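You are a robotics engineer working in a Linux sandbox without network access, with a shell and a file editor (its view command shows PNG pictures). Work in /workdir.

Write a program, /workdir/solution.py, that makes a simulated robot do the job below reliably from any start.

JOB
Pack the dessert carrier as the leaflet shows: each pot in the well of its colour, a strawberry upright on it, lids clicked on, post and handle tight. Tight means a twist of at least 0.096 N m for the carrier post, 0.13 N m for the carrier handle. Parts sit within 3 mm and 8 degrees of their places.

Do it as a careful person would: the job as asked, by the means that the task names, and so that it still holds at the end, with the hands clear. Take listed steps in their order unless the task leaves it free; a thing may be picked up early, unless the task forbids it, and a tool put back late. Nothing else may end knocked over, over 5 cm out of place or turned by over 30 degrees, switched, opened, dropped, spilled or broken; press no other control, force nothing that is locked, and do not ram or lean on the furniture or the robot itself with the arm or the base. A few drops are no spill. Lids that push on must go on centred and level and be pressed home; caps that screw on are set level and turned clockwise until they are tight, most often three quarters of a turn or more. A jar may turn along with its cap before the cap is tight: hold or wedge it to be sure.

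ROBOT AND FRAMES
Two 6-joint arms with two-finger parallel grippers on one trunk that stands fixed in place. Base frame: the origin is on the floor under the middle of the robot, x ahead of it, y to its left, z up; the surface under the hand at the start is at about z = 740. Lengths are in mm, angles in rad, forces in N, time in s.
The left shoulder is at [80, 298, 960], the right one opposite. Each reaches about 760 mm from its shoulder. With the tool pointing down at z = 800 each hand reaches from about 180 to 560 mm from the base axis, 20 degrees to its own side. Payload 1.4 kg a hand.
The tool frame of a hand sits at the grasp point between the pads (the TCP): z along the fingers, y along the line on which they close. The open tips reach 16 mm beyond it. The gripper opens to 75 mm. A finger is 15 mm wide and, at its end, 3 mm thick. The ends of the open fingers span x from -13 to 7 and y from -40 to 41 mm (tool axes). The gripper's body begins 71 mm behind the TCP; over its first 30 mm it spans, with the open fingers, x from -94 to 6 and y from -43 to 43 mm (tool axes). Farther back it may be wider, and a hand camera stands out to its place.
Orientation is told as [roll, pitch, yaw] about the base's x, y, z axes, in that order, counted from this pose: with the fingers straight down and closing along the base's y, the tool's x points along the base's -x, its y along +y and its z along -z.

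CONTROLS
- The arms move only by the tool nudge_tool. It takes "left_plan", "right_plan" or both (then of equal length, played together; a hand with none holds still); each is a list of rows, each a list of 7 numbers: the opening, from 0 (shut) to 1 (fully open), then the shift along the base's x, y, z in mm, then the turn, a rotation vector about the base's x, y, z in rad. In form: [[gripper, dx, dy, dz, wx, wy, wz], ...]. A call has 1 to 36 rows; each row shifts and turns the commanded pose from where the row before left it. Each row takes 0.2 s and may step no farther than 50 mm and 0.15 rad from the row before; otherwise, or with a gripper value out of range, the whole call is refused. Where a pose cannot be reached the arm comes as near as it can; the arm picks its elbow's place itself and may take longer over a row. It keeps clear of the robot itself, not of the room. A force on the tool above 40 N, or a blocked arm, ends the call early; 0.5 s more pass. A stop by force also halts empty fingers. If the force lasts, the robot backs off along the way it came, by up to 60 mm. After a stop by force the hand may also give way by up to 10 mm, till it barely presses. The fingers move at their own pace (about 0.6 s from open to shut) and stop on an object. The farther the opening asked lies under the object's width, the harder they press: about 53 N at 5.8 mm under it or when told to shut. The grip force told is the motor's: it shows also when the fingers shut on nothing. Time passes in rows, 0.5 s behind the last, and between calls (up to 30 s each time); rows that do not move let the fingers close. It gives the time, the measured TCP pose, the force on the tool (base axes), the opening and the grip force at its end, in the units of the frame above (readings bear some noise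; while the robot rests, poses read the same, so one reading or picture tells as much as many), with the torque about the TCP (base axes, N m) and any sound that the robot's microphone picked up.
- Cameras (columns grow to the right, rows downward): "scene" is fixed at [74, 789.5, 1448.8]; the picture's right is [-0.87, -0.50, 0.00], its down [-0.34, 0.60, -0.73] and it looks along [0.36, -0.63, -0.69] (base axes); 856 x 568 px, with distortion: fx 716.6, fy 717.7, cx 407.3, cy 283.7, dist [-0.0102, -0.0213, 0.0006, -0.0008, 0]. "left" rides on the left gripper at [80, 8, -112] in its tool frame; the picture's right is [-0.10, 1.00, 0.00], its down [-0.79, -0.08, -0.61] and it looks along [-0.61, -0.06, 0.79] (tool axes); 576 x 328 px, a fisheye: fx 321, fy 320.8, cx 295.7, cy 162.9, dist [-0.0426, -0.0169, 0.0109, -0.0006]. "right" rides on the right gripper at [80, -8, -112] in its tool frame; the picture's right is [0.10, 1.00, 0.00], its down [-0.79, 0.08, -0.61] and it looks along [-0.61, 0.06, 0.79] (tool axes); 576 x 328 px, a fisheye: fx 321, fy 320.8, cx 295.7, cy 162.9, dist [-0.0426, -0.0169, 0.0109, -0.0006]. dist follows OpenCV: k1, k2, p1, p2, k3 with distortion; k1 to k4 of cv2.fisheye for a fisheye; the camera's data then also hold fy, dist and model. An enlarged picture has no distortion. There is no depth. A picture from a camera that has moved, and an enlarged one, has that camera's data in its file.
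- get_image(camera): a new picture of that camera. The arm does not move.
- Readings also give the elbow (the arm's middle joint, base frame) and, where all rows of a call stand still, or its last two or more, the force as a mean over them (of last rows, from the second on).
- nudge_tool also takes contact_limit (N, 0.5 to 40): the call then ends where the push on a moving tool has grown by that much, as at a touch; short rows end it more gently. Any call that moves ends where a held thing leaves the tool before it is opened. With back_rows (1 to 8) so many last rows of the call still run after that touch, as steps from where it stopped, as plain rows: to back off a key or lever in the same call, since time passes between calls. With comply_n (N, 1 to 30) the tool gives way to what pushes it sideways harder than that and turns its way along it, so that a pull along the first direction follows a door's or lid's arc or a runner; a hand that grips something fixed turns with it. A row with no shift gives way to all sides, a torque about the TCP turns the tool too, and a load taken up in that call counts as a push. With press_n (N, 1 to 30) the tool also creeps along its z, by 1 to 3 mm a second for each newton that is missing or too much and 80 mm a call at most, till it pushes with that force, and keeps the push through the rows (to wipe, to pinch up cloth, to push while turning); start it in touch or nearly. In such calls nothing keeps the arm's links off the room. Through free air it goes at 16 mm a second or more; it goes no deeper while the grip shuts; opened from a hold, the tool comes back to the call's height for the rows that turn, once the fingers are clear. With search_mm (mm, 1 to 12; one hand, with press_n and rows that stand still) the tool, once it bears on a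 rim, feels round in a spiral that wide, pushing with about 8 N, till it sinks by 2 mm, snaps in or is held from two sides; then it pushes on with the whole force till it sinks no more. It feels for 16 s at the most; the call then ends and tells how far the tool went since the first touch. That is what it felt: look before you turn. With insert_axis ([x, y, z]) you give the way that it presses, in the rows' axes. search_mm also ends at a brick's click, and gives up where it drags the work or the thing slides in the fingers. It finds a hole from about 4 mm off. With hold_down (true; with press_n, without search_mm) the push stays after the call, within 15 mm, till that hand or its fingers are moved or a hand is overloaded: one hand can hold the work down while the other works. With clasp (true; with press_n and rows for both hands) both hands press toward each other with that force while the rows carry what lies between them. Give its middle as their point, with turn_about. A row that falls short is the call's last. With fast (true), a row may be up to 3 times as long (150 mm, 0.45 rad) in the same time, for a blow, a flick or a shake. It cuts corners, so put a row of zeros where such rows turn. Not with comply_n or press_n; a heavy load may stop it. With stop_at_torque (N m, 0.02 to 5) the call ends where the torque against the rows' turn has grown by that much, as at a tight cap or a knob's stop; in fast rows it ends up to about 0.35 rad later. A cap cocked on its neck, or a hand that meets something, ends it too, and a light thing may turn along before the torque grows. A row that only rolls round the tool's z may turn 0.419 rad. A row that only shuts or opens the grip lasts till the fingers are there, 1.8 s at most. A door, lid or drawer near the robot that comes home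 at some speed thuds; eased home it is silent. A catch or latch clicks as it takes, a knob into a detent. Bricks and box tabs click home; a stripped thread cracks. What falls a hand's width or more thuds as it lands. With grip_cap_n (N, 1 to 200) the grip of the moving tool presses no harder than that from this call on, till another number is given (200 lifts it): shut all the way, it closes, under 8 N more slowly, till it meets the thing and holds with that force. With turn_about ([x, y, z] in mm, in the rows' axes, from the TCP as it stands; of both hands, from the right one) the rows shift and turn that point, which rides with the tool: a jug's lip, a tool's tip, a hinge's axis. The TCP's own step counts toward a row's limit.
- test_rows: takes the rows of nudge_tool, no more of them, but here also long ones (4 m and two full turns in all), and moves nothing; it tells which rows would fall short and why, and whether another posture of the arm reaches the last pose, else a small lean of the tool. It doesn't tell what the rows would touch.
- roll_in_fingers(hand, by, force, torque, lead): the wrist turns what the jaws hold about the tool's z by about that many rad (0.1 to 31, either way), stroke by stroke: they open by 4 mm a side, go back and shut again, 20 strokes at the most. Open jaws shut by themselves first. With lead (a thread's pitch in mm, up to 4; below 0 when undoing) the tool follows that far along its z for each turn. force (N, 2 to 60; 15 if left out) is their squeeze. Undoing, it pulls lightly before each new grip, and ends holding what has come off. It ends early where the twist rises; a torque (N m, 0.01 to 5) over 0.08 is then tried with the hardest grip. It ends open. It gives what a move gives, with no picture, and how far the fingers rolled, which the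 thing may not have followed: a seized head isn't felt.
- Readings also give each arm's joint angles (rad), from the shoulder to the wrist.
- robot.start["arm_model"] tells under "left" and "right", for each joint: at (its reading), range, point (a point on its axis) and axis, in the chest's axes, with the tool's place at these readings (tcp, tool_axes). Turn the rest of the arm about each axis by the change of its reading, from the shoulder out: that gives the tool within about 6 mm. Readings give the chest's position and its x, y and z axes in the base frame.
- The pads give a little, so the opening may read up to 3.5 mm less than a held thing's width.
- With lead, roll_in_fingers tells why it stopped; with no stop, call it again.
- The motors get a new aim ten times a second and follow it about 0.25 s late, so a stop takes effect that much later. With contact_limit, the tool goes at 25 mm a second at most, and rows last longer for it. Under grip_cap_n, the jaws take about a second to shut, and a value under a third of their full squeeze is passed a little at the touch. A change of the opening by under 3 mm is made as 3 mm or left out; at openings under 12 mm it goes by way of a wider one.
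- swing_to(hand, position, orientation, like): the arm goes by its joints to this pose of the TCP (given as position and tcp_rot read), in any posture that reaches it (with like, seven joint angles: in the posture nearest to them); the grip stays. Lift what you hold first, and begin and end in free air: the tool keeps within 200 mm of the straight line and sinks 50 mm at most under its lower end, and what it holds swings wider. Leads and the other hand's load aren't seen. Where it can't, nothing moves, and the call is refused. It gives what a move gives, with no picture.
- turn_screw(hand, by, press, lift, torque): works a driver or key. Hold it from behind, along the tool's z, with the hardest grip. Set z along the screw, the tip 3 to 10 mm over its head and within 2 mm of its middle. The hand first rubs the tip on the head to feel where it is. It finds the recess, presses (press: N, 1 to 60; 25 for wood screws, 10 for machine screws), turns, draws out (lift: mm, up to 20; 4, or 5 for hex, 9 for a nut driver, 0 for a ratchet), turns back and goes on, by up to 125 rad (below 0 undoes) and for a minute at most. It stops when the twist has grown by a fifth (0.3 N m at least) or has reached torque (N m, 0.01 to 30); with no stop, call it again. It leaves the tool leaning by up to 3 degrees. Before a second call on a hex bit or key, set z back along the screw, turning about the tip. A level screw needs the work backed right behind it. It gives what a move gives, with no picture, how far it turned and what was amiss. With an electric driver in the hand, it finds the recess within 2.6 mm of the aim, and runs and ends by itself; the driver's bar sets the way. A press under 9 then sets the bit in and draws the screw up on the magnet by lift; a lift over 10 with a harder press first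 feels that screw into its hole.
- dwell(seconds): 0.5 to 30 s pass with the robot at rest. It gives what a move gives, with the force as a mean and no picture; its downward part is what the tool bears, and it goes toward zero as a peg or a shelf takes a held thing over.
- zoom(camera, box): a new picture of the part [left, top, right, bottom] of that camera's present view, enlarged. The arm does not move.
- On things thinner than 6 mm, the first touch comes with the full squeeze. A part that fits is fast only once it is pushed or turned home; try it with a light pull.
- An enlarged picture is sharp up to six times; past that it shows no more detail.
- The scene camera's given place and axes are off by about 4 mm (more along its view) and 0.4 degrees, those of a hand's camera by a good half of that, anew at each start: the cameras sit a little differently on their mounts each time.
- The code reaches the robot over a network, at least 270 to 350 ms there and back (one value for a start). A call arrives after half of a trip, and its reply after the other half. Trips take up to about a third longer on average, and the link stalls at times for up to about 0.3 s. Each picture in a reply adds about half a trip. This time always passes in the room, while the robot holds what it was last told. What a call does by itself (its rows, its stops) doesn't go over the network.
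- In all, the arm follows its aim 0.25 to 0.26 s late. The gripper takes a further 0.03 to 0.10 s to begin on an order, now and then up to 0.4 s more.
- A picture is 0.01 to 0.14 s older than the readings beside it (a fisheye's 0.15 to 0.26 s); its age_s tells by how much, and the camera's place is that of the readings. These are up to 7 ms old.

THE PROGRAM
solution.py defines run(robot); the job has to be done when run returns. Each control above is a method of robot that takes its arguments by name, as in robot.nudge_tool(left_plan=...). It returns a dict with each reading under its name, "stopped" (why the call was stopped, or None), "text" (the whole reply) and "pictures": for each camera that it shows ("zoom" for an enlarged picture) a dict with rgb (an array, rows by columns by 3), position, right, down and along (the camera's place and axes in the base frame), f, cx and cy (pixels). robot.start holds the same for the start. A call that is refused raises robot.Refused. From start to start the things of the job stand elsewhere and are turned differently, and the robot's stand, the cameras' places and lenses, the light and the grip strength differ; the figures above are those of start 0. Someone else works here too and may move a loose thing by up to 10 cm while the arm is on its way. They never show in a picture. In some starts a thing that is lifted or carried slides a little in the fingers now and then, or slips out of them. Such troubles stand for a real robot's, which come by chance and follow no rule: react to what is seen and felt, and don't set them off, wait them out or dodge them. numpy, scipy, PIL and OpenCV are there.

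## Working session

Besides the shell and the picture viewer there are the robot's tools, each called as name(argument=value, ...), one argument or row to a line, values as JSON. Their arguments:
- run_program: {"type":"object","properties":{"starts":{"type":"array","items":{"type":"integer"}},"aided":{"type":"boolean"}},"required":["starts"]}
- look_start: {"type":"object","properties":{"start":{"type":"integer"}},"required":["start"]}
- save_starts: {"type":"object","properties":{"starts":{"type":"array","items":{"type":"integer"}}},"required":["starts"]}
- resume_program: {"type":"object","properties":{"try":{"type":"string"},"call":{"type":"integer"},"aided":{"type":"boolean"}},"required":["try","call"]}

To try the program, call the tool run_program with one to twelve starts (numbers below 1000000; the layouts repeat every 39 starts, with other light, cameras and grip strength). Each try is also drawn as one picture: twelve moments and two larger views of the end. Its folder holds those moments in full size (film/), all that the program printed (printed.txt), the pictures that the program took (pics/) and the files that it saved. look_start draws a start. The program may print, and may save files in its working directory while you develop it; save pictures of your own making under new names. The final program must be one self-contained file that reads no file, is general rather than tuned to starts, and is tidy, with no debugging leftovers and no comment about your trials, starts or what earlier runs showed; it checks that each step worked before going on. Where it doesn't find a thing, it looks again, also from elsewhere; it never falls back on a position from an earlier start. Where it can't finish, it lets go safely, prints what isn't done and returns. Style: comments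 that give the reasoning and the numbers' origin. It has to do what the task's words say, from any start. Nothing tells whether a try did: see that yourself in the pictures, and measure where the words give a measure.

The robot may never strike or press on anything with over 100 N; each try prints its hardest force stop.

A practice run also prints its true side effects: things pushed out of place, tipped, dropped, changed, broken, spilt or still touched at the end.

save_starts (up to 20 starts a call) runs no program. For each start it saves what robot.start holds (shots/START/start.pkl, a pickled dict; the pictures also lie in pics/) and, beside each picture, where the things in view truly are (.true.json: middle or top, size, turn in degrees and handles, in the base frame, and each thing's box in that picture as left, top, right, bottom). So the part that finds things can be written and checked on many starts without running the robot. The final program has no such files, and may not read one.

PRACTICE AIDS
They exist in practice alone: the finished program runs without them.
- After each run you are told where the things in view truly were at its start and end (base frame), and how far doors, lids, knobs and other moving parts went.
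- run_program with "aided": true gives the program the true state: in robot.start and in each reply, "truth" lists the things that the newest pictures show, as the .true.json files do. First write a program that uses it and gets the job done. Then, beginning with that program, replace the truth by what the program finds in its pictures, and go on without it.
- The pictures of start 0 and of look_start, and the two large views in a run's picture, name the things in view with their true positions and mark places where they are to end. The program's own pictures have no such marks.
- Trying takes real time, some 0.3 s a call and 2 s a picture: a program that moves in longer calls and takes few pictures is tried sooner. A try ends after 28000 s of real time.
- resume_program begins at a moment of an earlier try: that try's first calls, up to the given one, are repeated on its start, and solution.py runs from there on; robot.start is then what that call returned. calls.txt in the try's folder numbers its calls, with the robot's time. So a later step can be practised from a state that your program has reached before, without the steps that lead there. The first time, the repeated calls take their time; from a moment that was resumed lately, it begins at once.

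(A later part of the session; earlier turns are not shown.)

```bash
cd /workdir; cat src/f_hands.py
```

```text
# ------------------------------------------------------------------ handling

LEANS = np.array([-0.33, -0.18, 0.0, 0.13, 0.26, 0.4, 0.55, 0.7, 0.8, 0.89, 0.96, 1.08])
LEAN_COSTS = 8 * (LEANS - 0.26) ** 2  # a slight lean gives the best view and the most room behind the fingers
YAWS = np.linspace(0, 2 * np.pi, 36, endpoint=False)


class Grip(NamedTuple):
    """How a kind of thing is held, in mm and N."""
    low: float      # the finger tips' height over its underside
    depth: float    # the tool's z at which its axis crosses the pads
    width: float
    opening: float  # of the fingers on their way to it
    force: float
    yaws: tuple = tuple(YAWS)
    aside: float = 0.0  # from its axis to the pads, away from the camera


GRIPS = {BASE: Grip(18.5, 10, 8, 30, 200), POST: Grip(70, 3, 18, 44, 40), PACK: Grip(51, 4, 54, 75, 30),
         **dict.fromkeys(POTS.values(), Grip(32, 4, 54, 75, 20)), BERRY: Grip(6.5, 10, 27, 39, 1),
         LID: Grip(14, 8, 49.6, 70, 1), DISC: Grip(6, 9, 32, 56, 40),
         HANDLE: Grip(27, 7, 20, 42, 40, (0, np.pi)), LAID_HANDLE: Grip(3, 8, 18.5, 38, 40, (0, np.pi), 26)}
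# A lying handle can also be moved, though not passed on, by its bar's other end or by its stem:
# (aside, yaw, and the least and greatest lean at which the fingers clear the rest of it).
SPARE_HOLDS = [(-29, 0, 0.4, 2), (-29, np.pi, 0.4, 2), (-25, np.pi / 2, 0.5, 2), (28, -np.pi / 2, -1, 0.85)]
# Under the lowest cap the fingers shut slowly enough not to dent fruit, and stop at anything from 0.5 to 5.5 N.
# Under 2 N a thing swivels between them, and over 4.6 N a lid is too oval for its pot.
SQUEEZES = {BERRY: (1.9, np.inf), LID: (1.9, 4.6)}
# Where to try next when a part does not go into its hole: each try covers about 1.3 mm round itself.
PECKS = [np.zeros(3)] + [radius * heading((k + radius / 4) * np.pi / 3) for radius in (2.0, 3.8) for k in range(6)]
HAND_LENGTH = WRIST + TCP_FROM_WRIST[2]
LOOK_BACK = 70.0  # from this far back along the fingers the camera sees all of a thing and what is round it
# Lookouts (azimuth, reach, lean, turn) that cover an arm's half of the table, and others for a second look.
# The first shows the slab's corner, and the last what lies close to the slab.
LOOKOUTS = [(0.0, 190, 0, 1.3), (0.75, 200), (0.4, 330, 0.22), (-0.15, 340, 0.22), (-0.05, 190), (-0.75, 250), (-0.3, 210, 0, -1.1)]
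OTHER_LOOKOUTS = [(0.3, 200, 0, -1.5), (1.2, 260), (0.9, 380, 0.2, -1.0), (0.1, 400, 0.2, 1.0),
                  (-0.2, 400, 0.2, -1.0), (-0.7, 400, 0.25), (-0.9, 330, 0.1, 1.2)]
BLOCKED = 100.0  # a cost that rules a pose out
TOUCH = 2.0  # N; enough to overcome the joints' uneven friction, and far under the 7 N that dents fruit


def grasp(grip, yaw, lean):
    """The tool's pose in the frame of an upright thing."""
    axes = hand_axes(yaw, lean)
    tips = finger(0, 1)[0] @ axes.T
    return pose(-axes @ [2.0, 0, grip.depth] * [1, 1, 0] + UP * (grip.low - tips[:, 2].min()) + grip.aside * heading(yaw), axes)


def grasps(grip, yaws):
    return np.array([[grasp(grip, yaw, lean) for yaw in yaws] for lean in LEANS])


def holds(kind):
    """The ways to take a thing from the table, by lean and yaw, and a cost that rules some of them out."""
    shapes = grasps(GRIPS[kind], GRIPS[kind].yaws)
    barred = np.zeros(shapes.shape[:2])
    for aside, yaw, least, most in SPARE_HOLDS * (kind is LAID_HANDLE):
        shapes = np.hstack([shapes, grasps(GRIPS[kind]._replace(aside=aside), [yaw])])
        barred = np.c_[barred, BLOCKED * ((LEANS < least) | (LEANS > most))]
    return shapes, barred


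@functools.cache
def tilted(kind, degrees):
    """The kind of a thing whose top has tipped toward +x; its frame is level, and under the place to grip it."""
    fall = FALLS[kind]
    lying = pose(axes=rot([0, np.radians(degrees), 0])) @ pose(-UP * fall.middle)
    points = np.vstack([body.points for body in placed(kind.bodies if kind is BERRY else kind.solids, lying)])
    middle, symmetric = -points[:, 2].min(), degrees == 180
    lying = shifted(lying, UP * middle)
    fallen = Kind(kind.name, 1, norm(points[:, :2]).max(), np.ptp(points[:, 2]), placed(fall.bodies, lying), [],
                  placed(kind.solids, lying), None if symmetric else 2 * np.pi, stacked=kind is POST)
    fallen.upright, fallen.lying, PROOF[fallen] = kind, lying, (0, 0.4, 14)
    if kind is BERRY:
        fallen.bodies, *fallen.looks = (placed(bodies, lying) for bodies in (kind.bodies, *kind.looks))
    GRIPS[fallen] = Grip(max(middle - 8.5, 2.5), 8, fall.width, min(fall.width + 16 + 5 * (fall.width > 50), OPEN), GRIPS[kind].force,
                         tuple(YAWS) if symmetric else tuple(YAWS[::3]) if kind is BERRY else (0, np.pi))
    return fallen


def righted(kind, hold):
    """How nearly upright a fallen thing can be put down, turned about the jaws' line: a cost, its kind then and its hold."""
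    fall, points = FALLS[kind.upright], hand_points(GRIPS[kind].width + 9)
    if not kind.period:
        hold = hold @ upright(0, 0, 0, yaw_of(inv(hold)))
    elif kind.upright is PACK and abs(kind.lying[2, 2]) < 0.15:  # either of its ends may come up
        hold = hold @ upright(0, 0, 0, np.pi * round(yaw_of(inv(hold)) / np.pi))
    askew = abs(hold[1, 0])  # what lies askew between the jaws can only be taken to a better place
    goals = [((tilt / 14) ** 2, tilt) for tilt in range(0, fall.rights + 1, 5) if askew < 0.25]
    for cost, degrees in goals + [(20 + 4 * askew, fall.rests[0][0])]:
        goal = tilted(kind.upright, degrees)
        tool = goal.lying @ inv(kind.lying) @ inv(hold)
        if apply(tool, points)[:, 2].min() > 1.3 and -0.85 < np.arctan2(-tool[2, 0], -tool[2, 2]) < 1.1:
            return cost, goal, inv(tool)
    return 25, kind, hold


def righting_costs(kind):
    return np.array([[righted(kind, inv(shape))[0] for shape in row] for row in holds(kind)[0]])


def backed(tool, distance):
    return tool @ pose((0, 0, -distance))


def raised(tools, height):
    return pose(UP * height) @ tools


def load_points(kind, hold):
    return apply(hold, np.vstack([body.points[::4] for body in kind.solids]))


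class Hands(World):
    """Planning, and moving things from place to place."""

    def rate(self, arm, tools, opening, columns, way):
        """The cost of working at each of some poses; way(tools) lists the poses on the way there."""
        path = np.stack([tools, *way(tools)], -3)
        q = arm.solve(path)
        room = arm.room(q).min(-1)
        cost, fine = np.full(room.shape, BLOCKED), room > 0
        if fine.any():
            clear = self.clearance(arm, q[fine], hand_points(opening), columns).min(-1)
            cost[fine] = (np.where(clear > 2.5, (np.maximum(16 - clear, 0) / 7) ** 2, BLOCKED)
                          + (np.maximum(0.3 - room[fine], 0) / 0.25) ** 2 + 0.15 * q[fine][:, 0, ROLL] ** 2
                          + (np.maximum(0.9 - q[fine][:, 0, ELBOW], 0) / 0.1) ** 2)  # a stretched arm is hard to steer
        return cost

    def hovering(self, arm, tools):
        """Where to look from before a grasp: further back, leaning no more than 0.55, the camera in front of the slab."""
        excess = np.maximum(np.arcsin(-tools[..., 2, 0]) - 0.55, 0)
        hover = backed(tools, LOOK_BACK + HAND_LENGTH)
        hover[..., :3, :3] = hover[..., :3, :3] @ turns(1, excess)
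        hover = backed(hover, -HAND_LENGTH)
        hover[..., 2, 3] += HAND_LENGTH * excess
        cameras, grasped = (hover @ arm.mount)[..., :3, 3], tools[..., :3, 3]
        swing = turns(1, (np.maximum(SLAB_FRONT + 11 - cameras[..., 0], 0) / (cameras - grasped)[..., 2]).clip(0, 0.6))
        hover[..., :3, 3] -= grasped
        hover[..., :3, :] = swing @ hover[..., :3, :]
        hover[..., :3, 3] += grasped
        return hover

    def rate_pick(self, arm, thing, tools, more=(), gone=()):
        """The cost of picking a thing up at each of some poses, with more columns in the way and some things gone."""
        hover, columns = self.hovering(arm, tools), self.columns([thing, *self.stacked(thing.frame), *gone]) + list(more)
        costs = self.rate(arm, tools, GRIPS[thing.kind].opening, columns,
                          lambda t: [backed(t, 24), backed(t, 50), hover, raised(t, 35)])
        cameras = hover @ arm.mount
        _, down, along = np.einsum("...ji,...j->i...", cameras[..., :3, :3], thing.middle() - cameras[..., :3, 3])
        unseen = (down / along < -0.45) | (cameras[..., 0, 3] < SLAB_FRONT + 5)
        for failed in self.failed:
            costs += 4 * (abs(tools - failed)[..., :3, :] < (0.3, 0.3, 0.3, 15)).all((-2, -1))
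        return costs + 0.05 * abs(hover - backed(tools, LOOK_BACK))[..., 0, 3] + BLOCKED * unseen

    def rate_put(self, arm, kind, target, tools, entry):
        return self.rate(arm, tools, GRIPS[kind].width + 9, self.columns(self.stacked(target)),
                         lambda t: [backed(t, 25), backed(t, 50), raised(t, entry / 2), raised(t, entry + 14)])

    @staticmethod
    def bulk(arm):
        """Points on the hand and on what it holds."""
        points = hand_points(max(arm.opening, arm.width))
        return np.vstack([points, load_points(arm.held.kind, arm.held.hold)]) if arm.held else points

    def roomy(self, arm, tool, clear):
        q = arm.solve(tool)
        return arm.room(q) > 0 and self.clearance(arm, q, self.bulk(arm), self.columns([arm.held])) > clear

    def travel(self, arm, goal):
        """Go to a pose, rising on the way as far as it takes to stay clear of everything."""
        start, points, columns, best = arm.tool(), self.bulk(arm), self.columns([arm.held]), None
        # On a long way it keeps above all the loose parts, whether the map has them or not.
        drop = -min((points @ end[2, :3]).min() for end in (start, goal))
        least = (TABLE + PACK.height + 20 + drop) * (norm(gap(goal, start)[:2]) > 60)
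        for height in np.unique(np.maximum((0, 830, 865, 900, 940, 980, 1020), least)):
            up, over = arm.above(start, height), arm.above(goal, height)
            legs = [arm.line(start, up), arm.sweep(arm.solve(up), arm.solve(over)), arm.line(over, goal)]
            clear = self.clearance(arm, np.vstack(legs), points, columns)
            gone = np.r_[0, np.cumsum(norm(np.diff(arm.tool(np.vstack(legs))[:, :3, 3], axis=0)))]
            # Close quarters at either end can't be helped; away from the ends the hand needs 26 mm.
            short = (np.minimum(26, np.minimum(clear[0] + 0.12 * gone, clear[-1] + 0.12 * (gone[-1] - gone))) - clear).max()
            if best is None or short < best[0] - 1:
                best = short, legs
            if short < 3:
                break
        say("travel", arm.name, height, round(best[0], 1), goal[:3, 3])  # DEV
        arm.parked = False
        gently = arm.held and arm.held.kind.upright in SQUEEZES  # what is so lightly held must not be flung about
        self.drive(arm, best[1], 24 if gently else 46)

    def move(self, arm, goal, speed):
        self.drive(arm, [arm.line(arm.tool(), goal)], speed)

    @staticmethod
    def drive(arm, legs, speed):
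        if not arm.glide(*legs, speed=speed):
            raise (Trouble if arm.reply["stopped"] else FellShort)(f"the {arm.name} arm did not get to its goal")

    def look_from(self, arm, goal):
        """A view from a pose, or from as near to it as the arm may come."""
        with contextlib.suppress(FellShort):
            self.travel(arm, goal)
        return arm.look()

    def lookout(self, arm, azimuth, reach, lean=0.0, turn=0.0):
        """A pose high over the table; azimuth and turn count outward from straight ahead."""
        return pose(arm.root * [1, 1, 0] + reach * heading(-arm.side * azimuth) + 1020 * UP,
                    hand_axes(-arm.side * (azimuth + turn), lean))

    def park(self, *arms):
        for arm in arms:
            if not arm.parked:
                self.travel(arm, self.lookout(arm, 0.5, 220))
                arm.parked = True

    def use(self, arm):
        self.park(arm.partner)

    # -- finding things

    def scan(self, arm, places):
        self.use(arm)
        views = []
        for place in places:
            self.travel(arm, self.lookout(arm, *place))
            views.append(arm.look())
        return views

    def survey(self):
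        """Look the table over, calibrate cameras and arms on the base, and map the things."""
        for arm in self.arms:
            arm.opening = OPEN
        views = []
        for arm in self.arms:
            views += self.scan(arm, LOOKOUTS)
            arm.calibrate_mount(views[-len(LOOKOUTS):][2:5])
        self.calibrate_on(views)
        for arm in self.arms:
            if not self.base:
                views += self.scan(arm, OTHER_LOOKOUTS)
                self.calibrate_on(views[-len(OTHER_LOOKOUTS):])
        if not self.base:
            raise Trouble("the carrier base is not to be seen")
        for arm in self.arms:
            self.use(arm)
            for turn, height, lean in ((-1.1, 1050, 0.3), (0, 1020, 0.25), (1.1, 1050, 0.3), (0, 1080, 0.0)):
                goal = self.eyeing(arm, self.base.frame[:3, 3], turn, height, lean)
                if goal is not None:
                    views.append(self.look_from(arm, goal))
                    self.calibrate_on(views[-1:])
        for view in views[0], views[len(LOOKOUTS)]:
            self.sight_slab(view)
        self.base.frame = calibrate(self.arms, self.base.frame)
        for view in views:
            view.frame = view.arm.tool(view.q) @ view.arm.mount
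            self.note_bare(view)
        for view in views:
            keep("survey", view)  # DEV
            self.observe(view)
        self.map_scenery()
        say("world", [(t.kind.name[:4], *map(int, t.frame[:3, 3]), t.trust) for t in self.sighted], self.base.frame[:2, 3])  # DEV

    @staticmethod
    def sight_slab(view):
        """The base alone leaves the map up to 2 cm adrift; the slab's corners, whose places are known, anchor it."""
        view.frame = view.arm.tool(view.q) @ view.arm.mount
        corner = pose((SLAB_FRONT, -view.arm.side * SLAB_END, 830))
        fit = Fit(lambda x: [(view, inv(view.frame) @ nudged(corner, x) @ inv(corner), [SLAB], [])],
                  [20, 20, 10, 0.02, 0.02, 0.03], (24, 12, 6, 3, 2))
        say("slab", round(fit.support, 2), fit.count, fit.x * DEG)  # DEV
        if fit.count > 50:
            note_sighting(view, nudged(corner, fit.x), fit.cover, corner)

    def eyeing(self, arm, point, turn, height, lean):
        """A pose with the camera at a height and a point in clear view; None if there is none within reach."""
        azimuth = np.arctan2(*(point - arm.root)[1::-1])
        for more in np.arange(0, 0.8, 0.1):
            axes = hand_axes(azimuth + turn * (1 - more), lean + more)
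            ray = axes @ [-0.35, 0, 1]  # passes between the picture's edge and the finger tips
            tool = pose(point + ray * (height - point[2]) / ray[2] - axes @ arm.mount[:3, 3], axes)
< truncated lines 282-457 >
...iew)  # the handle counts too: over the disc there is little else to go by
        else:
            self.sight_base(view, thing)
        say("hover", thing.kind.name, gap(thing.frame, planned) * DEG)  # DEV
        way = arm.solve(np.array([backed(thing.frame @ shape, back) for back in (0, 24, 50)]))
        if (norm(gap(thing.frame, planned)[:2]) > 12 or norm(gap(thing.frame, planned)[3:]) > 0.25
                or self.clearance(arm, way, self.bulk(arm), self.columns([thing, *self.stacked(thing.frame)])).min() < 0):
            return False
        try:
            taken = self.reach_for(arm, thing, shape, (3, 0.6 if thing in self.packed and thing.kind is BERRY else 2, 0.005, 0.03))
        except FellShort:
            self.failed += [thing.frame @ shape] * 2
            taken = False
        if not taken:
            self.failed.append(thing.frame @ shape)
            self.upset.add(thing.kind)
            thing.inspected = False
            self.move(arm, self.hovering(arm, thing.frame @ shape), 20)
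            return False
        if thing in self.sighted:
            self.note_lifted(thing)
            self.forget(thing)
        thing.inspected = False
        return True

    def reach_for(self, arm, thing, shape, spread, screens=()):
        """Close in on a thing, look again from just in front of it, and shut the fingers."""
        self.move(arm, backed(thing.frame @ shape, 24), 20)
        view, grip = arm.look(), GRIPS[thing.kind]
        fit = self.sight(view, thing, spread, screens)
        keep("near " + thing.kind.name, view, fit.frame, fit.seen)  # DEV
        say("near", round(fit.support, 2), fit.count, fit.x * DEG)  # DEV
        eye, rim = view.frame[:3, 3], apply(thing.frame, lathe([(thing.kind.radius, 0)]))
        hidden = eye[0] < SLAB_FRONT and SLAB.covers(eye, rim).any()
        if fit.support > 0.35 and not hidden:
            thing.frame = fit.frame
        elif not hidden and (eye - thing.middle())[2] > 0.35 * norm(eye - thing.middle()):  # a grazing view proves nothing
            return False
        if grip.opening - grip.width < 18:
            arm.settle(backed(thing.frame @ shape, 18), within=1.5, tilt=0.03, height=4)
        self.move(arm, thing.frame @ shape, 12)
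        miss = arm.settle(thing.frame @ shape, within=1.5, tilt=0.03, height=1.2)
        say("miss", miss * DEG) if norm(miss[:3]) > 3 else 0  # DEV
        if norm(miss[:3]) > 0.2 * thing.kind.height:
            return False
        arm.rest()
        self.pinch(arm, thing.kind)
        thing.hold = inv(arm.tool()) @ thing.frame
        off = apply(thing.hold, UP * (grip.low + 5))[1]
        say("grip", thing.kind.name, arm.width, arm.squeeze, round(off, 1), miss * DEG)  # DEV
        if not -7 < arm.width - grip.width < (2 if thing.kind in POTS.values() else 4):  # a pot is longer than it is wide
            arm.grip(grip.opening)
            return False
        thing.hold[1, 3] -= off  # the pads have centred it
        arm.held = thing
        return True

    @staticmethod
    def pinch(arm, kind):
        """Shut the fingers on a thing; where they stop depends on where they set out, so a poor squeeze is tried anew."""
        grip, (least, most) = GRIPS[kind], SQUEEZES.get(kind.upright, (0, np.inf))
        arm.grip(0, grip.force)
        for wider in (9.0, 9.9, 10.8, 9.45):
            say("pinch", arm.width, arm.squeeze) if kind.upright in SQUEEZES else 0  # DEV
            if least <= arm.squeeze <= most or arm.width < grip.width - 7:
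                break
            arm.grip(grip.width + wider)
            arm.grip(0, grip.force)

    def lift(self, arm, height=35):
        self.move(arm, raised(arm.tool(), height), 12)
        self.check_hold(arm)

    @staticmethod
    def still_holds(arm):
        if arm.squeeze < 0.6:  # under the lowest cap the fingers don't close any further by themselves
            arm.grip(0, 3)
        return arm.width > GRIPS[arm.held.kind].width - 7

    def check_hold(self, arm):
        if not self.still_holds(arm):
            raise Trouble(f"the {arm.held.kind.name} slipped out")

    @staticmethod
    def put_poses(thing, target, yaws=YAWS):
        return np.array([target @ upright(0, 0, 0, yaw) @ inv(thing.hold) for yaw in yaws])

    @staticmethod
    def height_over(arm, target):
        return (arm.tool() @ arm.held.hold)[2, 3] - target[2, 3]

    def lower(self, arm, target, entry=0.0, within=2.0):
        """Set the held thing down at a pose; `entry` mm above it, it has to find a hole to within so many mm."""
        thing, place = arm.held, target[:3, 3]
        for tried, offset in enumerate(PECKS):
            if not tried or self.sight_held(arm.look()) > 2:
                self.move(arm, raised(target @ inv(thing.hold), entry + 6), 14)
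            point = thing.hold[:3, 3]
            arm.aim(point, place + offset + UP * entry, within)
            if not arm.dip(point, place[2] + max(entry - 6, -0.5), TOUCH):
                raise Trouble(f"the {thing.kind.name} met something on its way down")
            say("dip", offset[:2], gap(arm.tool() @ arm.held.hold, target) * DEG, arm.force)  # DEV
            # Hanging on the rim it reads up to 2.5 mm lower than it is, as the fingers and the links give.
            if not entry or self.height_over(arm, target) < entry - 3.8:
                break
            arm.dip(point, place[2] + entry + 6)
        else:
            raise Trouble(f"the {thing.kind.name} does not go into its place")
        if entry > 6:
            heights = np.linspace(self.height_over(arm, target), -0.5, int(entry / 6) + 3)[1:]
            path = np.array([arm.sunk(point, place + UP * height) for height in heights])
            if not arm.follow(path, False, arm.push(path[-1], TOUCH, point)):
                raise Trouble(f"the {thing.kind.name} met something on its way down")
            say("lower", gap(arm.tool() @ arm.held.hold, target) * DEG, arm.force)  # DEV
        self.check_hold(arm)

    def let_go(self, arm, back=50):
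        thing, arm.held = arm.held, None
        thing.frame = arm.tool() @ thing.hold
        arm.rest()
        if thing.kind is LID and arm.squeeze > 10:  # let go all at once, a lid that has clicked on jolts its pot
            arm.grip(0, 1)
            arm.grip(arm.width + 4)
        # Any wider, the fingers round a berry would jam in its pot.
        arm.grip(33 if thing.kind is BERRY else min(GRIPS[thing.kind].width + 11.5, OPEN))
        arm.glide(arm.line(arm.tool(), backed(arm.tool(), back)), speed=16)
        return thing

    def free_places(self, radius, avoid=()):
        """Grid points where the table is bare and nothing stands within a radius."""
        free = cv2.distanceTransform(self.table_top().astype(np.uint8), cv2.DIST_L2, 5) * GRID_STEP > radius + 6
        for one in self.columns() + list(avoid):
            free &= beside(GRID, one) > radius + 24
        return GRID[free]

    def free_place(self, arm, towards, avoid):
        """The best pose on the table for the held thing: easy for this arm to put it in, and for another to take it from."""
        thing = arm.held
        fallen = bool(thing.kind.lying[2, 2] < 0.5 and thing.kind.period)
        places = self.free_places(thing.kind.radius - 8 * fallen, avoid)  # only the corners of a lying thing reach so far
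        own, other = (norm(places - one.root[:2]) for one in (arm, towards))
        costs = (abs(other - 380) + 2 * np.maximum(own - 480, 0) + 0.2 * norm(places - arm.tool()[:2, 3])) / 100
        shapes, best = grasps(GRIPS[thing.kind], GRIPS[thing.kind].yaws[::1 + 2 * (not thing.kind.period)]), (BLOCKED, None)
        uses, takers = LEAN_COSTS[:, None] / 4, [towards]
        if fallen:  # it is yet to be stood up, by either arm, and that works from few sides only
            uses, takers = uses + righting_costs(thing.kind), self.arms
        # Where the hand reaches lower than the thing, that has to drop the last few mm.
        level = TABLE + max(1.5 - apply(inv(thing.hold), hand_points(GRIPS[thing.kind].width + 9))[:, 2].min(), 0)
        for tried in range(60):
            if not len(places) or best[0] < costs.min() + 1.5 + 0.2 * tried:
                break
            target = upright(*places[costs.argmin()], level)
            rates = self.rate_put(arm, thing.kind, target, self.put_poses(thing, target), 10)
            for k in range(0, len(YAWS), 2) if fallen else np.argsort(rates)[:9 if thing.kind.period else 1]:
                frame = target @ upright(0, 0, 0, YAWS[k])
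                if costs.min() + rates[k] < best[0]:
                    again = min((self.rate_pick(taker, thing, frame @ shapes, avoid) + uses).min() for taker in takers)
                    best = min(best, (costs.min() + rates[k] + again, frame), key=lambda one: one[0])
            far = norm(places - target[:2, 3]) > 35
            places, costs = places[far], costs[far]
        say("place", thing.kind.name, round(best[0], 1), tried, best[1] is not None and best[1][:2, 3])  # DEV
        if best[1] is None:
            raise Trouble(f"there is no room to put the {thing.kind.name} down")
        return best[1]

    def put_down(self, arm, towards=None, avoid=()):
        """Set the held thing on a free part of the table, within easy reach of an arm."""
        self.use(arm)
        thing, frame = arm.held, self.free_place(arm, towards or arm, avoid)
        self.travel(arm, raised(frame @ inv(thing.hold), 22))
        self.check_hold(arm)
        self.sight_held(arm.look())
        self.lower(arm, frame)
        self.let_go(arm)
        thing.frame, thing.trust, thing.doubt = upright(*thing.frame[:2, 3], yaw=yaw_of(thing.frame)), 2.5, 3
        self.sighted.append(thing)

    def empty_hands(self, but=None):
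        """Put down what the hands hold, except a thing of one kind; gives the arm that holds that."""
        for arm in self.arms:
            if arm.held and arm.held.kind is not but:
                self.put_down(arm)
        return next((arm for arm in self.arms if arm.held), None)

    def choose(self, costs, shapes, thing):
        """The arm and the grasp that cost least; costs go by arm, lean and yaw."""
        k, lean, yaw = np.unravel_index(costs.argmin(), costs.shape)
        say("plan", thing.kind.name, thing.frame[:3, 3], round(costs.min(), 1), k, LEANS[lean], yaw)  # DEV
        if costs.min() >= BLOCKED:
            raise OutOfReach(f"the {thing.kind.name} is out of reach")
        return self.arms[k], shapes[lean, yaw]

    def fetch(self, kind, uses=0.0, chosen=None):
        """Pick up a thing of a kind, or the chosen one; uses[arm, lean, yaw] is the cost of the work that it is wanted for.

        What can't be picked up in a way that does for the work is first put down in a better place.
        """
        self.empty_hands()
        shapes, barred = holds(kind)
        direct = uses + np.array([LEAN_COSTS[:, None] + barred for _ in self.arms])
        staged = direct.min() + 4 + LEAN_COSTS[:, None] / 8 + barred
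        for _ in range(12):
            things = [one for one in self.sighted + self.packed if one is chosen] if chosen else self.search(kind)
            if not things:
                break
            picks = np.array([[self.rate_pick(arm, one, one.frame @ self.over_rim(one, shapes)) for arm in self.arms] for one in things])
            best = (picks + np.minimum(direct, staged)).min((1, 2, 3)).argmin()
            thing, pick = things[best], picks[best]
            # From any one side a tipped berry may pass for upright, and so may a pot that has been dropped or knocked.
            if (kind is BERRY or kind in self.upset & {PACK, *POTS.values()}) and not (chosen or thing.inspected):
                self.upset.discard(kind)
                self.recover(thing)
            elif (pick + barred).min() >= BLOCKED and not chosen:
                self.make_room(thing)
            else:
                at_once = (pick + direct).min() <= (pick + staged).min()
                arm, shape = self.choose(pick + (direct if at_once else staged), self.over_rim(thing, shapes), thing)
                if self.take(arm, thing, shape):
                    self.packed = [one for one in self.packed if one is not thing]
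                    self.lift(arm)
                    if at_once:
                        return arm
                    self.put_down(arm, self.arms[direct.min((1, 2)).argmin()])
                elif kind in FALLS and thing not in self.sighted + self.packed:
                    self.recover(thing)
        raise Trouble(f"the {kind.name} could not be picked up")

    def over_rim(self, thing, shapes):
        """The grasps for a thing; round a berry on a pot, the open fingers have to stay above the rim."""
        return raised(shapes, 3.5 * bool(thing.kind.upright is BERRY and self.stacked(thing.frame)))

    def recover(self, thing):
        """See how a thing lies, and if it has fallen, stand it up: in stages, where the hand can't turn it so far at once."""
        kind, stages = thing.kind.upright, 0
        for _ in range(8):
            if not self.inspect(thing) or thing.kind is kind:
                return
            shapes = self.over_rim(thing, holds(thing.kind)[0])
            picks = np.array([self.rate_pick(arm, thing, thing.frame @ shapes) for arm in self.arms])
            costs = picks + LEAN_COSTS[:, None] / 4 + righting_costs(thing.kind)
            if picks.min() >= BLOCKED or (stages > 1 and costs.min() > 20 and self.neighbour(thing)):
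                self.make_room(thing)
                stages = 1
                continue
            arm, shape = self.choose(costs, shapes, thing)
            if self.take(arm, thing, shape):
                self.lift(arm, 50)
                self.sight_held(arm.look())
                cost, thing.kind, thing.hold = righted(thing.kind, thing.hold)
                say("righted", cost, thing.kind.lying[:3, 2])  # DEV
                self.put_down(arm)
                if cost < 20:
                    thing.kind = kind
                    return
                stages += 1
        raise Trouble(f"the fallen {kind.name} could not be stood up")

    def light_things(self):
        return self.loose(PACK, *POTS.values(), BERRY, LID)

    def neighbour(self, thing):
        """The nearest light thing of another kind, if it is near enough to be in the hand's way."""
        apart = {one: norm((one.frame - thing.frame)[:2, 3]) for one in self.light_things() if one.kind is not thing.kind}
        return min((one for one in apart if apart[one] < 150), key=apart.get, default=None)

    def make_room(self, thing):
        """Set the nearest neighbour of a thing aside; if there is none, the sighting itself is likely false."""
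        other = self.neighbour(thing)
        if other is None:
            self.dismiss(thing)
        else:
            self.put_down(self.fetch(other.kind, chosen=other), avoid=[column(Body(lathe([(130, 0)], thing.frame[:3, 3])))])
```

```bash
cd /workdir; cat src/h_run.py
```

```text
    def steps(self):
        """The leaflet's steps in their order, each with what it is to bring about."""
        def in_well(kind, colour):
            return lambda: self.put_in(kind, self.well(colour))

        return [("find the parts", self.survey),
                ("account for all of them", self.take_stock),
                ("bring the base within reach", self.draw_base_near),
                ("clear the ground round the base", self.clear_round_base),
                ("put the post on", lambda: self.put_in(POST)),
                ("tighten the post", lambda: self.tighten(POST)),
                ("put the cool pack over the post", lambda: self.put_in(PACK)),
                *((f"put the {colour} pot in its well", in_well(POTS[colour], colour)) for colour in FLAVOURS),
                *((f"put a strawberry on the {colour} pot", in_well(BERRY, colour)) for colour in FLAVOURS),
                *((f"click a lid onto the {colour} pot", in_well(LID, colour)) for colour in FLAVOURS),
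                ("put the keeper disc on", lambda: self.put_in(DISC)),
                ("put the handle on", self.put_handle_on),
                ("tighten the handle", lambda: self.tighten(HANDLE)),
                ("draw the hands back", lambda: self.park(*self.arms))]

    def withdraw(self, keep_hold):
        """Get the hands clear after a step has failed; a part in hand is kept, or set down on the table."""
        for arm in self.arms:
            if arm.held and not self.still_holds(arm):
                arm.grip(GRIPS[arm.held.kind].width + 9)  # the fingers may have shut on a thinner part of it
                self.upset.add(arm.held.kind.upright)
                arm.held = None
            if arm.held and arm.held in (self.base, *self.packed):
                self.let_go(arm)
            if arm.tool()[2, 3] < 950:
                self.move(arm, arm.above(arm.tool(), 960), 14)
        for arm in self.arms:
            # The disc would hide the base, and a lid may be gripped too hard to go on.
            if arm.held and (not keep_hold or arm.held.kind in (DISC, LID, LAID_HANDLE)):
                self.put_down(arm)

    def attempt(self, step):
        """Do a step; gives the last trouble if it fails.

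        A part in hand gets a second try at once; all other tries begin with a fresh look at everything.
        """
        trouble = None
        for tried in range(TRIES):
            try:
                if tried:
                    self.withdraw(keep_hold=tried % 2)
                if tried > any(arm.held for arm in self.arms) and self.base:
                    self.resurvey()
                step()
                return None
            except (Trouble, self.robot.Refused) as error:
                trouble = error
                say("TROUBLE", error)  # DEV
                print("T", len(LOG.L), error)  # DEV
        return trouble


TRIES = 5


def run(robot):
    packer = Packer(robot)
    steps = packer.steps()
    steps = dev_steps(packer, steps)  # DEV
    for index, (_, step) in enumerate(steps):
        trouble = packer.attempt(step)
        checkpoint(packer, _)  # DEV
        if trouble:
            try:
                packer.withdraw(keep_hold=False)
                packer.park(*packer.arms)
            except (Trouble, robot.Refused) as error:
                print(f"The hands could not be drawn back: {error}.")
            print(f"Stopped because {trouble}. Not done: {'; '.join(name for name, _ in steps[index:])}.")
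            return
    print("The carrier is packed.")
```

View /workdir/runs/053_start388/film.png

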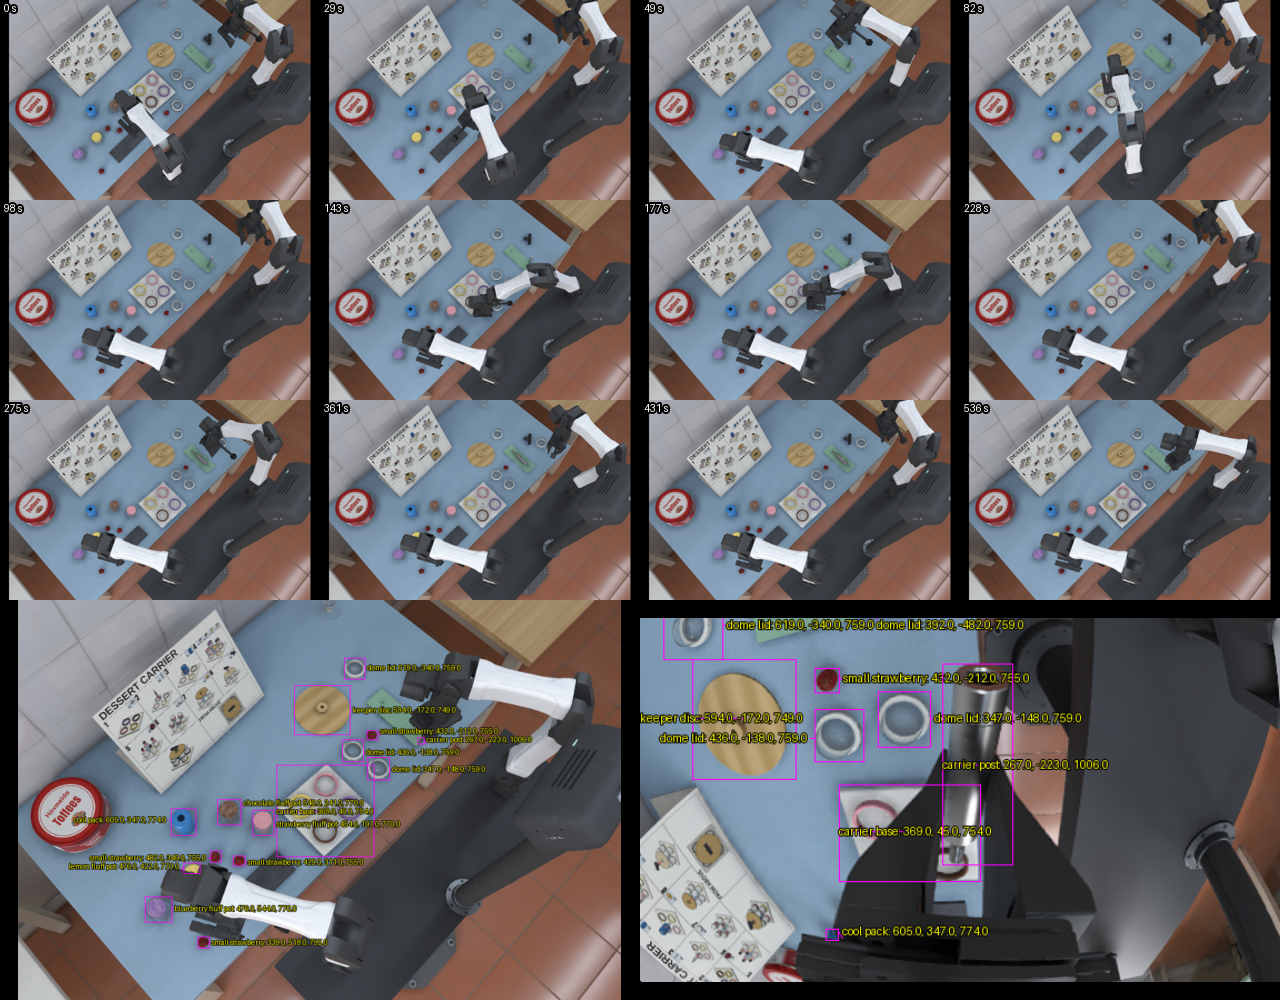

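View /workdir/runs/053_start387/film.png

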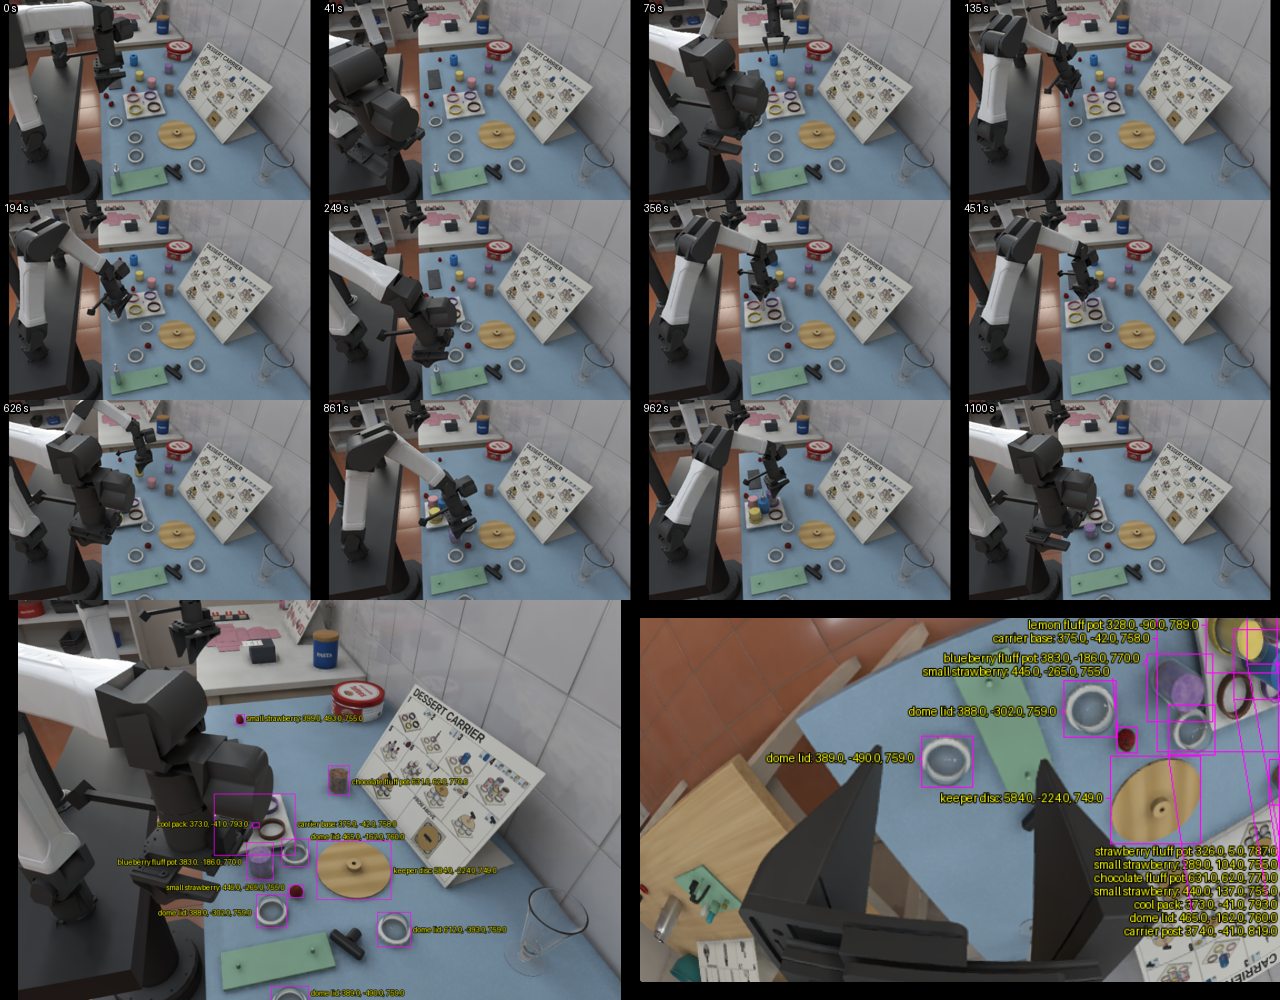

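```bash
cd /workdir; sed -n 282,460p src/f_hands.py
```

```text
            eye = apply(tool, arm.mount[:3, 3])
            if self.roomy(arm, tool, 25) and tool[2, 3] > 880 and not (eye[0] < SLAB_FRONT and SLAB.covers(eye, point[None]).any()):
                return tool
        return None

    def calibrate_on(self, views):
        """Find the base in some views, by its colours or where it is thought to be, and refit the arms to it."""
        for view in views:
            guesses = [frame for _, frame in BASE.spot(view, 0.4)] + ([self.base.frame] if self.base else [])
            fits = [locate(view, BASE, guess, (20, 20, 0.15, 0.15), (12, 8, 5, 3, 2)) for guess in guesses]
            fit = max((fit for fit in fits if fit.support > 0.5 and fit.count > 100), key=lambda fit: fit.score, default=None)
            say("cal", view.arm.name, fit and (round(fit.support, 2), fit.count, fit.x * DEG))  # DEV
            if fit:
                self.base = self.base or Thing(BASE, upright(*fit.frame[:2, 3], yaw=yaw_of(fit.frame)), 0)
                frame = aligned(fit.frame, self.base.frame, BASE.period)
                note_sighting(view, frame, fit.cover)
                self.note_wells(view, frame)
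        if self.base:
            self.base.frame = calibrate(self.arms, self.base.frame)

    def look_for(self, kinds, number):
        """Until so many things of some kinds are known, look round, then for fallen ones, and then from elsewhere."""
        def missing():
            return len(self.loose(*kinds)) < number

        for places in (LOOKOUTS, OTHER_LOOKOUTS):
            views = []
            for arm, place in itertools.product(sorted(self.arms, key=lambda one: one.parked), places):
                if missing():
                    views += self.scan(arm, [place])
                    self.observe(views[-1])
            if missing() and kinds[0] is POST:
                self.find_standing_post(views)
            if missing() and kinds[0] in FALLS:
                for point in self.strays(kinds[0], views):
                    if missing():
                        self.recover(Thing(kinds[0], pose(point - UP * kinds[0].height / 2), 0))

    def search(self, *kinds):
        """The things of some kinds on the table; there has to be one."""
        self.look_for(kinds, 1)
        if not self.loose(*kinds):
            raise Trouble(f"no {kinds[0].name} is to be seen")
        return self.loose(*kinds)

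    def take_stock(self):
        """Look for all that the map lacks, since it may be in the way."""
        for kind in KINDS:
            self.look_for([kind], self.wanted(kind))

    def inspect(self, thing):
        """Look at a thing from three sides, and map it however it lies; False if it is not about."""
        kind, point = thing.kind.upright, thing.middle()
        self.empty_hands()
        self.sighted = [one for one in self.sighted
                        if one.kind.upright is not kind or norm((one.middle() - point)[:2]) > FALLS[kind].patch + 12]
        goals = {}
        for arm in sorted(self.arms, key=lambda one: norm((point - one.root)[:2])):
            arm.opening = OPEN
            sides = {turn: self.eyeing(arm, point, turn, 1010, 0.3) for turn in (-1.2, 1.2, 0, -0.6, 0.6)}
            goals[arm] = [sides[turn] for turn in sorted([turn for turn in sides if sides[turn] is not None][:3])]
        arm, views = max(goals, key=lambda one: min(len(goals[one]), 2)), []
        self.use(arm)
        for goal in goals[arm]:
            views.append(self.look_from(arm, goal))
            keep("inspect " + kind.name, views[-1], point)  # DEV
        for place in self.strays(kind, views, norm(GRID - point[:2]) < 115)[:2] if len(views) > 1 else []:
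            found = self.fit_any_way(kind, views, place)
            if found:
                thing.kind, thing.frame, thing.doubt, thing.trust, thing.inspected = *found, 3, 2.5, True
                self.sighted.append(thing)
                return True
        self.dismiss(thing)
        return False

    def fit_base(self, view, unsure=None):
        """Fit the base, with all that is surely packed on it, to a view."""
        parts, to_camera, guess = [], inv(view.frame), self.base.frame
        for thing in [self.base] + [thing for thing in self.packed if thing is not unsure and thing.kind is not BERRY]:
            # Whatever stands on the base and overlaps it in the picture is in front of it.
            point = thing.middle() if thing is not self.base else 2 * guess[:3, 3] - view.frame[:3, 3]
            screens = self.screens(view, point, 1.5 * thing.kind.radius, [thing, self.base])
            parts.append((inv(guess) @ thing.frame, thing.kind.bodies, placed(screens, inv(thing.frame)) + thing.kind.own_screens))
        fit = Fit(lambda x: [(view, to_camera @ nudged(guess, x) @ seat, *rest) for seat, *rest in parts],
                  [4, 4, 3, 0.008, 0.008, 0.03])
        fit.frame, fit.good = nudged(guess, fit.x), fit.support > 0.4 and fit.count >= 30
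        say("base", round(fit.support, 2), fit.count, fit.x * DEG, np.sqrt(np.diag(fit.cover)) * DEG)  # DEV
        keep("base", view, fit.frame, [(t.kind.name, t.seat) for t in self.packed], view.arm.held and (view.arm.held.kind.name, view.arm.held.hold), fit.seen)  # DEV
        return fit

    def sight_base(self, view, unsure=None):
        """The base's pose as this very view has it, so that the arm's errors cancel in what is aimed at it."""
        fit = self.fit_base(view, unsure)
        if not fit.good:
            raise Trouble("the carrier base is not where it was")
        self.base.latest = fit.frame
        self.move_base(upright(*fit.frame[:2, 3], yaw=yaw_of(fit.frame)))
        self.note_wells(view, fit.frame)
        return fit.frame

    def sight_bar(self, view, handle):
        """Find which way the handle's bar points: loose on its thread, it spins at a touch."""
        fit = best_fit(locate(view, HANDLE, handle.frame @ upright(0, 0, 0, yaw), (4, 2, 0.005, 0.15), (10, 6, 3, 2))
                       for yaw in np.linspace(-1.4, 1.4, 9))
        spin = gap(aligned(fit.frame, handle.frame, HANDLE.period), handle.frame)[5]
        say("bar", round(fit.support, 2), fit.count, round(np.degrees(spin)))  # DEV
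        if proven(HANDLE, fit):
            handle.seat = handle.seat @ upright(0, 0, 0, spin)
            self.move_base(self.base.frame)

    def resurvey(self):
        """Look the table over anew; the base too may have been moved."""
        views = [view for arm in self.arms for view in self.scan(arm, LOOKOUTS)]
        before, fits, self.blanks = self.base.frame, [], []
        disc = next((thing for thing in self.packed if thing.kind is DISC), None)
        for view in views:
            guesses = [before] + [frame for _, frame in BASE.spot(view, 0.3)[:1]]
            if disc:  # it hides the base's rings, but tells where its middle is
                guesses += [upright(*frame[:2, 3], yaw=yaw_of(before) + turn) for turn in np.arange(-0.6, 0.7, 0.3)
                            for _, frame in DISC.spot(view, PROOF[DISC][0], level=disc.seat[2, 3])[:1]]
            for frame in guesses:
                self.move_base(aligned(frame, before, BASE.period))
                fits.append(self.fit_base(view))
        best = max(fits, key=lambda fit: fit.good * fit.count * fit.support)
        self.move_base(upright(*best.frame[:2, 3], yaw=yaw_of(best.frame)) if best.good else before)
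        for view in views:
            self.observe(view)
        self.take_stock()

    @staticmethod
    def sight_held(view):
        """Measure how the thing sits in the hand: the pads centre it, but it may slide down or tip between them.

        Gives how far, in mm, its underside has moved from where it was thought to be.
        """
        thing, to_camera, fits = view.arm.held, inv(view.arm.mount), []
        down = -view.arm.tool(view.q)[2, :3] * [1, 0, 1]
        looks, screens = ([HELD_LOOKS[thing.kind]], []) if thing.kind in HELD_LOOKS else (thing.kind.looks, thing.kind.own_screens)
        for slide, tip, bodies in itertools.product((0, 4, 8, 13), (0, -0.14, 0.14), looks):
            guess = nudged(pose(), np.r_[slide * down, 0, tip, 0]) @ thing.hold
            fit = Fit(lambda x: [(view, to_camera @ nudged(pose(), x) @ guess, bodies, screens)], [2, 0.6, 2, 0.01, 0.04, 0.01])
            fit.frame, fit.score = nudged(pose(), fit.x) @ guess, fit.score - 5 * bool(slide or tip)
            fits.append(fit)
        fit, before = best_fit(fits), thing.hold
        say("held", thing.kind.name, round(fit.support, 2), fit.count, gap(fit.frame, before) * DEG, fits.index(fit) // len(thing.kind.looks))  # DEV
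        keep("held " + thing.kind.name, view, fit.frame, fit.seen, before)  # DEV
        if fit.support > 0.4:
            thing.hold = fit.frame
        return norm(gap(thing.hold, before)[:3])

    # -- taking and putting

    def take(self, arm, thing, shape):
        """Take hold of a thing at the tool pose `shape` in its frame; False if it is not where it was thought."""
        self.use(arm)
        arm.opening, planned = GRIPS[thing.kind].opening, thing.frame
        try:
            self.travel(arm, self.hovering(arm, planned @ shape))
        except FellShort:
            self.failed += [planned @ shape] * 3
            return False
        view = arm.look()
        keep("hover " + thing.kind.name, view, thing.frame)  # DEV
        if thing in self.sighted:
            self.observe(view)
            if thing.view is not view:
                fit = self.sight(view, thing, (6, 1.5, 0.005, 0.1))
                say("unspotted", round(fit.support, 2), fit.count)  # DEV
                if not proven(thing.kind, fit, 0.8):  # less proof is needed where it was seen before
                    self.forget(thing)
                    return False
                thing.latest = fit.frame
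            thing.frame = thing.latest
        elif thing.kind is HANDLE:
            self.sight_bar(view, thing)
            self.sight_base(view)  # the handle counts too: over the disc there is little else to go by
        else:
            self.sight_base(view, thing)
        say("hover", thing.kind.name, gap(thing.frame, planned) * DEG)  # DEV
```

```bash
cd /workdir; cat t_p8.py; cat runs/053_start388/calls.txt | awk '{printf "%s %s %s; ", $1,$2,substr($4,1,3)}'; ls runs/053_start388/pics | wc -l; ls runs/053_start388/pics | head -8
```

```text
exec(open('dev.py').read())
run='052_start373'; P=np.array([402.,-90,815]); ims=[]; N=[]
F=sorted((f[:-4] for f in glob.glob(f'runs/{run}/pics/*.png') if '/000_' not in f),key=lambda f:int(os.path.basename(f).split('_')[0]))
G=[int(l.split()[0]) for l in open(f'runs/{run}/calls.txt') if 'get_image' in l]
for f,n in zip(F,G):
    p=json.load(open(f+'.json')); fr=pose(p['position'],np.array([p['right'],p['down'],p['along']]).T)
    if not 425<n<450 or norm(fr[:3,3]-P)>260: continue
    p['rgb']=cv2.imread(f+'.png')[...,::-1].copy(); v=View(p,fr); u=v.project(P)
    pass
    a=big(v,1); cv2.putText(a,str(n),(3,14),0,.5,(0,0,255),2); ims.append(a); N.append(n)
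print(N); sheet(ims[-6:],2)
1 2.7 nud; 2 6.8 nud; 3 7.2 get; 4 10.5 nud; 5 10.8 get; 6 14.0 nud; 7 14.4 get; 8 17.8 nud; 9 18.1 get; 10 21.2 nud; 11 21.6 get; 12 25.1 nud; 13 25.5 get; 14 28.8 nud; 15 29.2 get; 16 34.5 nud; 17 37.9 nud; 18 38.3 get; 19 41.6 nud; 20 41.9 get; 21 45.1 nud; 22 45.4 get; 23 48.8 nud; 24 49.2 get; 25 52.3 nud; 26 52.7 get; 27 56.2 nud; 28 56.7 get; 29 60.0 nud; 30 60.4 get; 31 71.2 nud; 32 77.1 nud; 33 77.5 get; 34 82.2 nud; 35 82.5 get; 36 87.5 nud; 37 87.8 get; 38 92.5 nud; 39 92.9 get; 40 97.7 nud; 41 102.5 nud; 42 103.0 get; 43 107.1 nud; 44 107.6 get; 45 111.8 nud; 46 112.2 get; 47 116.3 nud; 48 116.7 get; 49 135.0 nud; 50 135.4 get; 51 138.3 nud; 52 138.7 get; 53 141.0 nud; 54 143.1 nud; 55 144.2 nud; 56 146.3 nud; 57 147.5 nud; 58 149.8 nud; 59 156.4 nud; 60 156.8 get; 61 160.8 nud; 62 162.3 nud; 63 164.2 nud; 64 165.3 nud; 65 166.5 nud; 66 169.0 nud; 67 173.4 nud; 68 173.9 get; 69 176.8 nud; 70 177.2 get; 71 179.5 nud; 72 180.6 nud; 73 182.8 nud; 74 184.0 nud; 75 185.3 nud; 76 186.8 nud; 77 188.4 nud; 78 189.5 nud; 79 190.7 nud; 80 191.8 nud; 81 193.5 nud; 82 194.6 nud; 83 195.8 nud; 84 197.5 nud; 85 198.6 nud; 86 199.9 nud; 87 201.6 nud; 88 202.6 nud; 89 204.9 nud; 90 213.3 nud; 91 213.7 get; 92 216.3 nud; 93 217.8 nud; 94 219.7 nud; 95 220.8 nud; 96 221.9 nud; 97 224.4 nud; 98 228.3 nud; 99 233.0 nud; 100 233.4 get; 101 236.0 nud; 102 236.4 get; 103 238.7 nud; 104 239.8 nud; 105 241.1 nud; 106 242.2 nud; 107 247.8 nud; 108 248.9 nud; 109 250.0 nud; 110 252.7 nud; 111 253.1 get; 112 259.7 nud; 113 262.6 nud; 114 263.1 get; 115 266.2 nud; 116 266.6 get; 117 268.9 nud; 118 270.0 nud; 119 271.9 nud; 120 273.1 nud; 121 275.2 nud; 122 276.3 swi; 123 277.4 swi; 124 278.7 nud; 125 281.8 nud; 126 284.7 nud; 127 287.9 nud; 128 288.4 get; 129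 291.7 nud; 130 292.0 get; 131 295.2 nud; 132 295.6 get; 133 298.9 nud; 134 299.2 get; 135 302.4 nud; 136 302.8 get; 137 306.4 nud; 138 306.7 get; 139 310.0 nud; 140 310.4 get; 141 315.9 nud; 142 319.2 nud; 143 319.6 get; 144 322.8 nud; 145 323.2 get; 146 326.3 nud; 147 326.7 get; 148 330.0 nud; 149 330.4 get; 150 333.5 nud; 151 333.8 get; 152 337.3 nud; 153 337.7 get; 154 341.1 nud; 155 341.4 get; 156 361.1 nud; 157 361.5 get; 158 365.6 nud; 159 366.0 get; 160 369.7 nud; 161 370.1 get; 162 374.0 nud; 163 374.4 get; 164 378.1 nud; 165 378.5 get; 166 382.7 nud; 167 383.1 get; 168 387.0 nud; 169 387.4 get; 170 393.1 nud; 171 396.4 nud; 172 396.8 get; 173 400.7 nud; 174 401.1 get; 175 404.9 nud; 176 405.2 get; 177 409.0 nud; 178 409.4 get; 179 413.2 nud; 180 413.6 get; 181 417.8 nud; 182 418.2 get; 183 422.1 nud; 184 422.5 get; 185 431.2 nud; 186 434.8 nud; 187 435.2 get; 188 439.3 nud; 189 439.7 get; 190 443.9 nud; 191 444.3 get; 192 454.6 nud; 193 455.0 get; 194 458.0 nud; 195 458.4 get; 196 460.6 nud; 197 462.7 nud; 198 463.8 nud; 199 465.9 nud; 200 467.0 nud; 201 469.7 nud; 202 470.1 get; 203 474.9 nud; 204 478.3 nud; 205 481.6 nud; 206 482.0 get; 207 485.3 nud; 208 485.7 get; 209 488.9 nud; 210 489.3 get; 211 492.6 nud; 212 493.0 get; 213 496.2 nud; 214 496.7 get; 215 500.3 nud; 216 500.8 get; 217 504.1 nud; 218 504.4 get; 219 509.7 nud; 220 513.1 nud; 221 513.5 get; 222 516.8 nud; 223 517.1 get; 224 520.2 nud; 225 520.6 get; 226 523.9 nud; 227 524.4 get; 228 527.5 nud; 229 527.9 get; 230 531.4 nud; 231 531.8 get; 232 535.1 nud; 233 535.5 get; 168
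000_left.json
000_left.png
000_right.json
000_right.png
000_scene.json
000_scene.png
004_left.json
004_left.png
```

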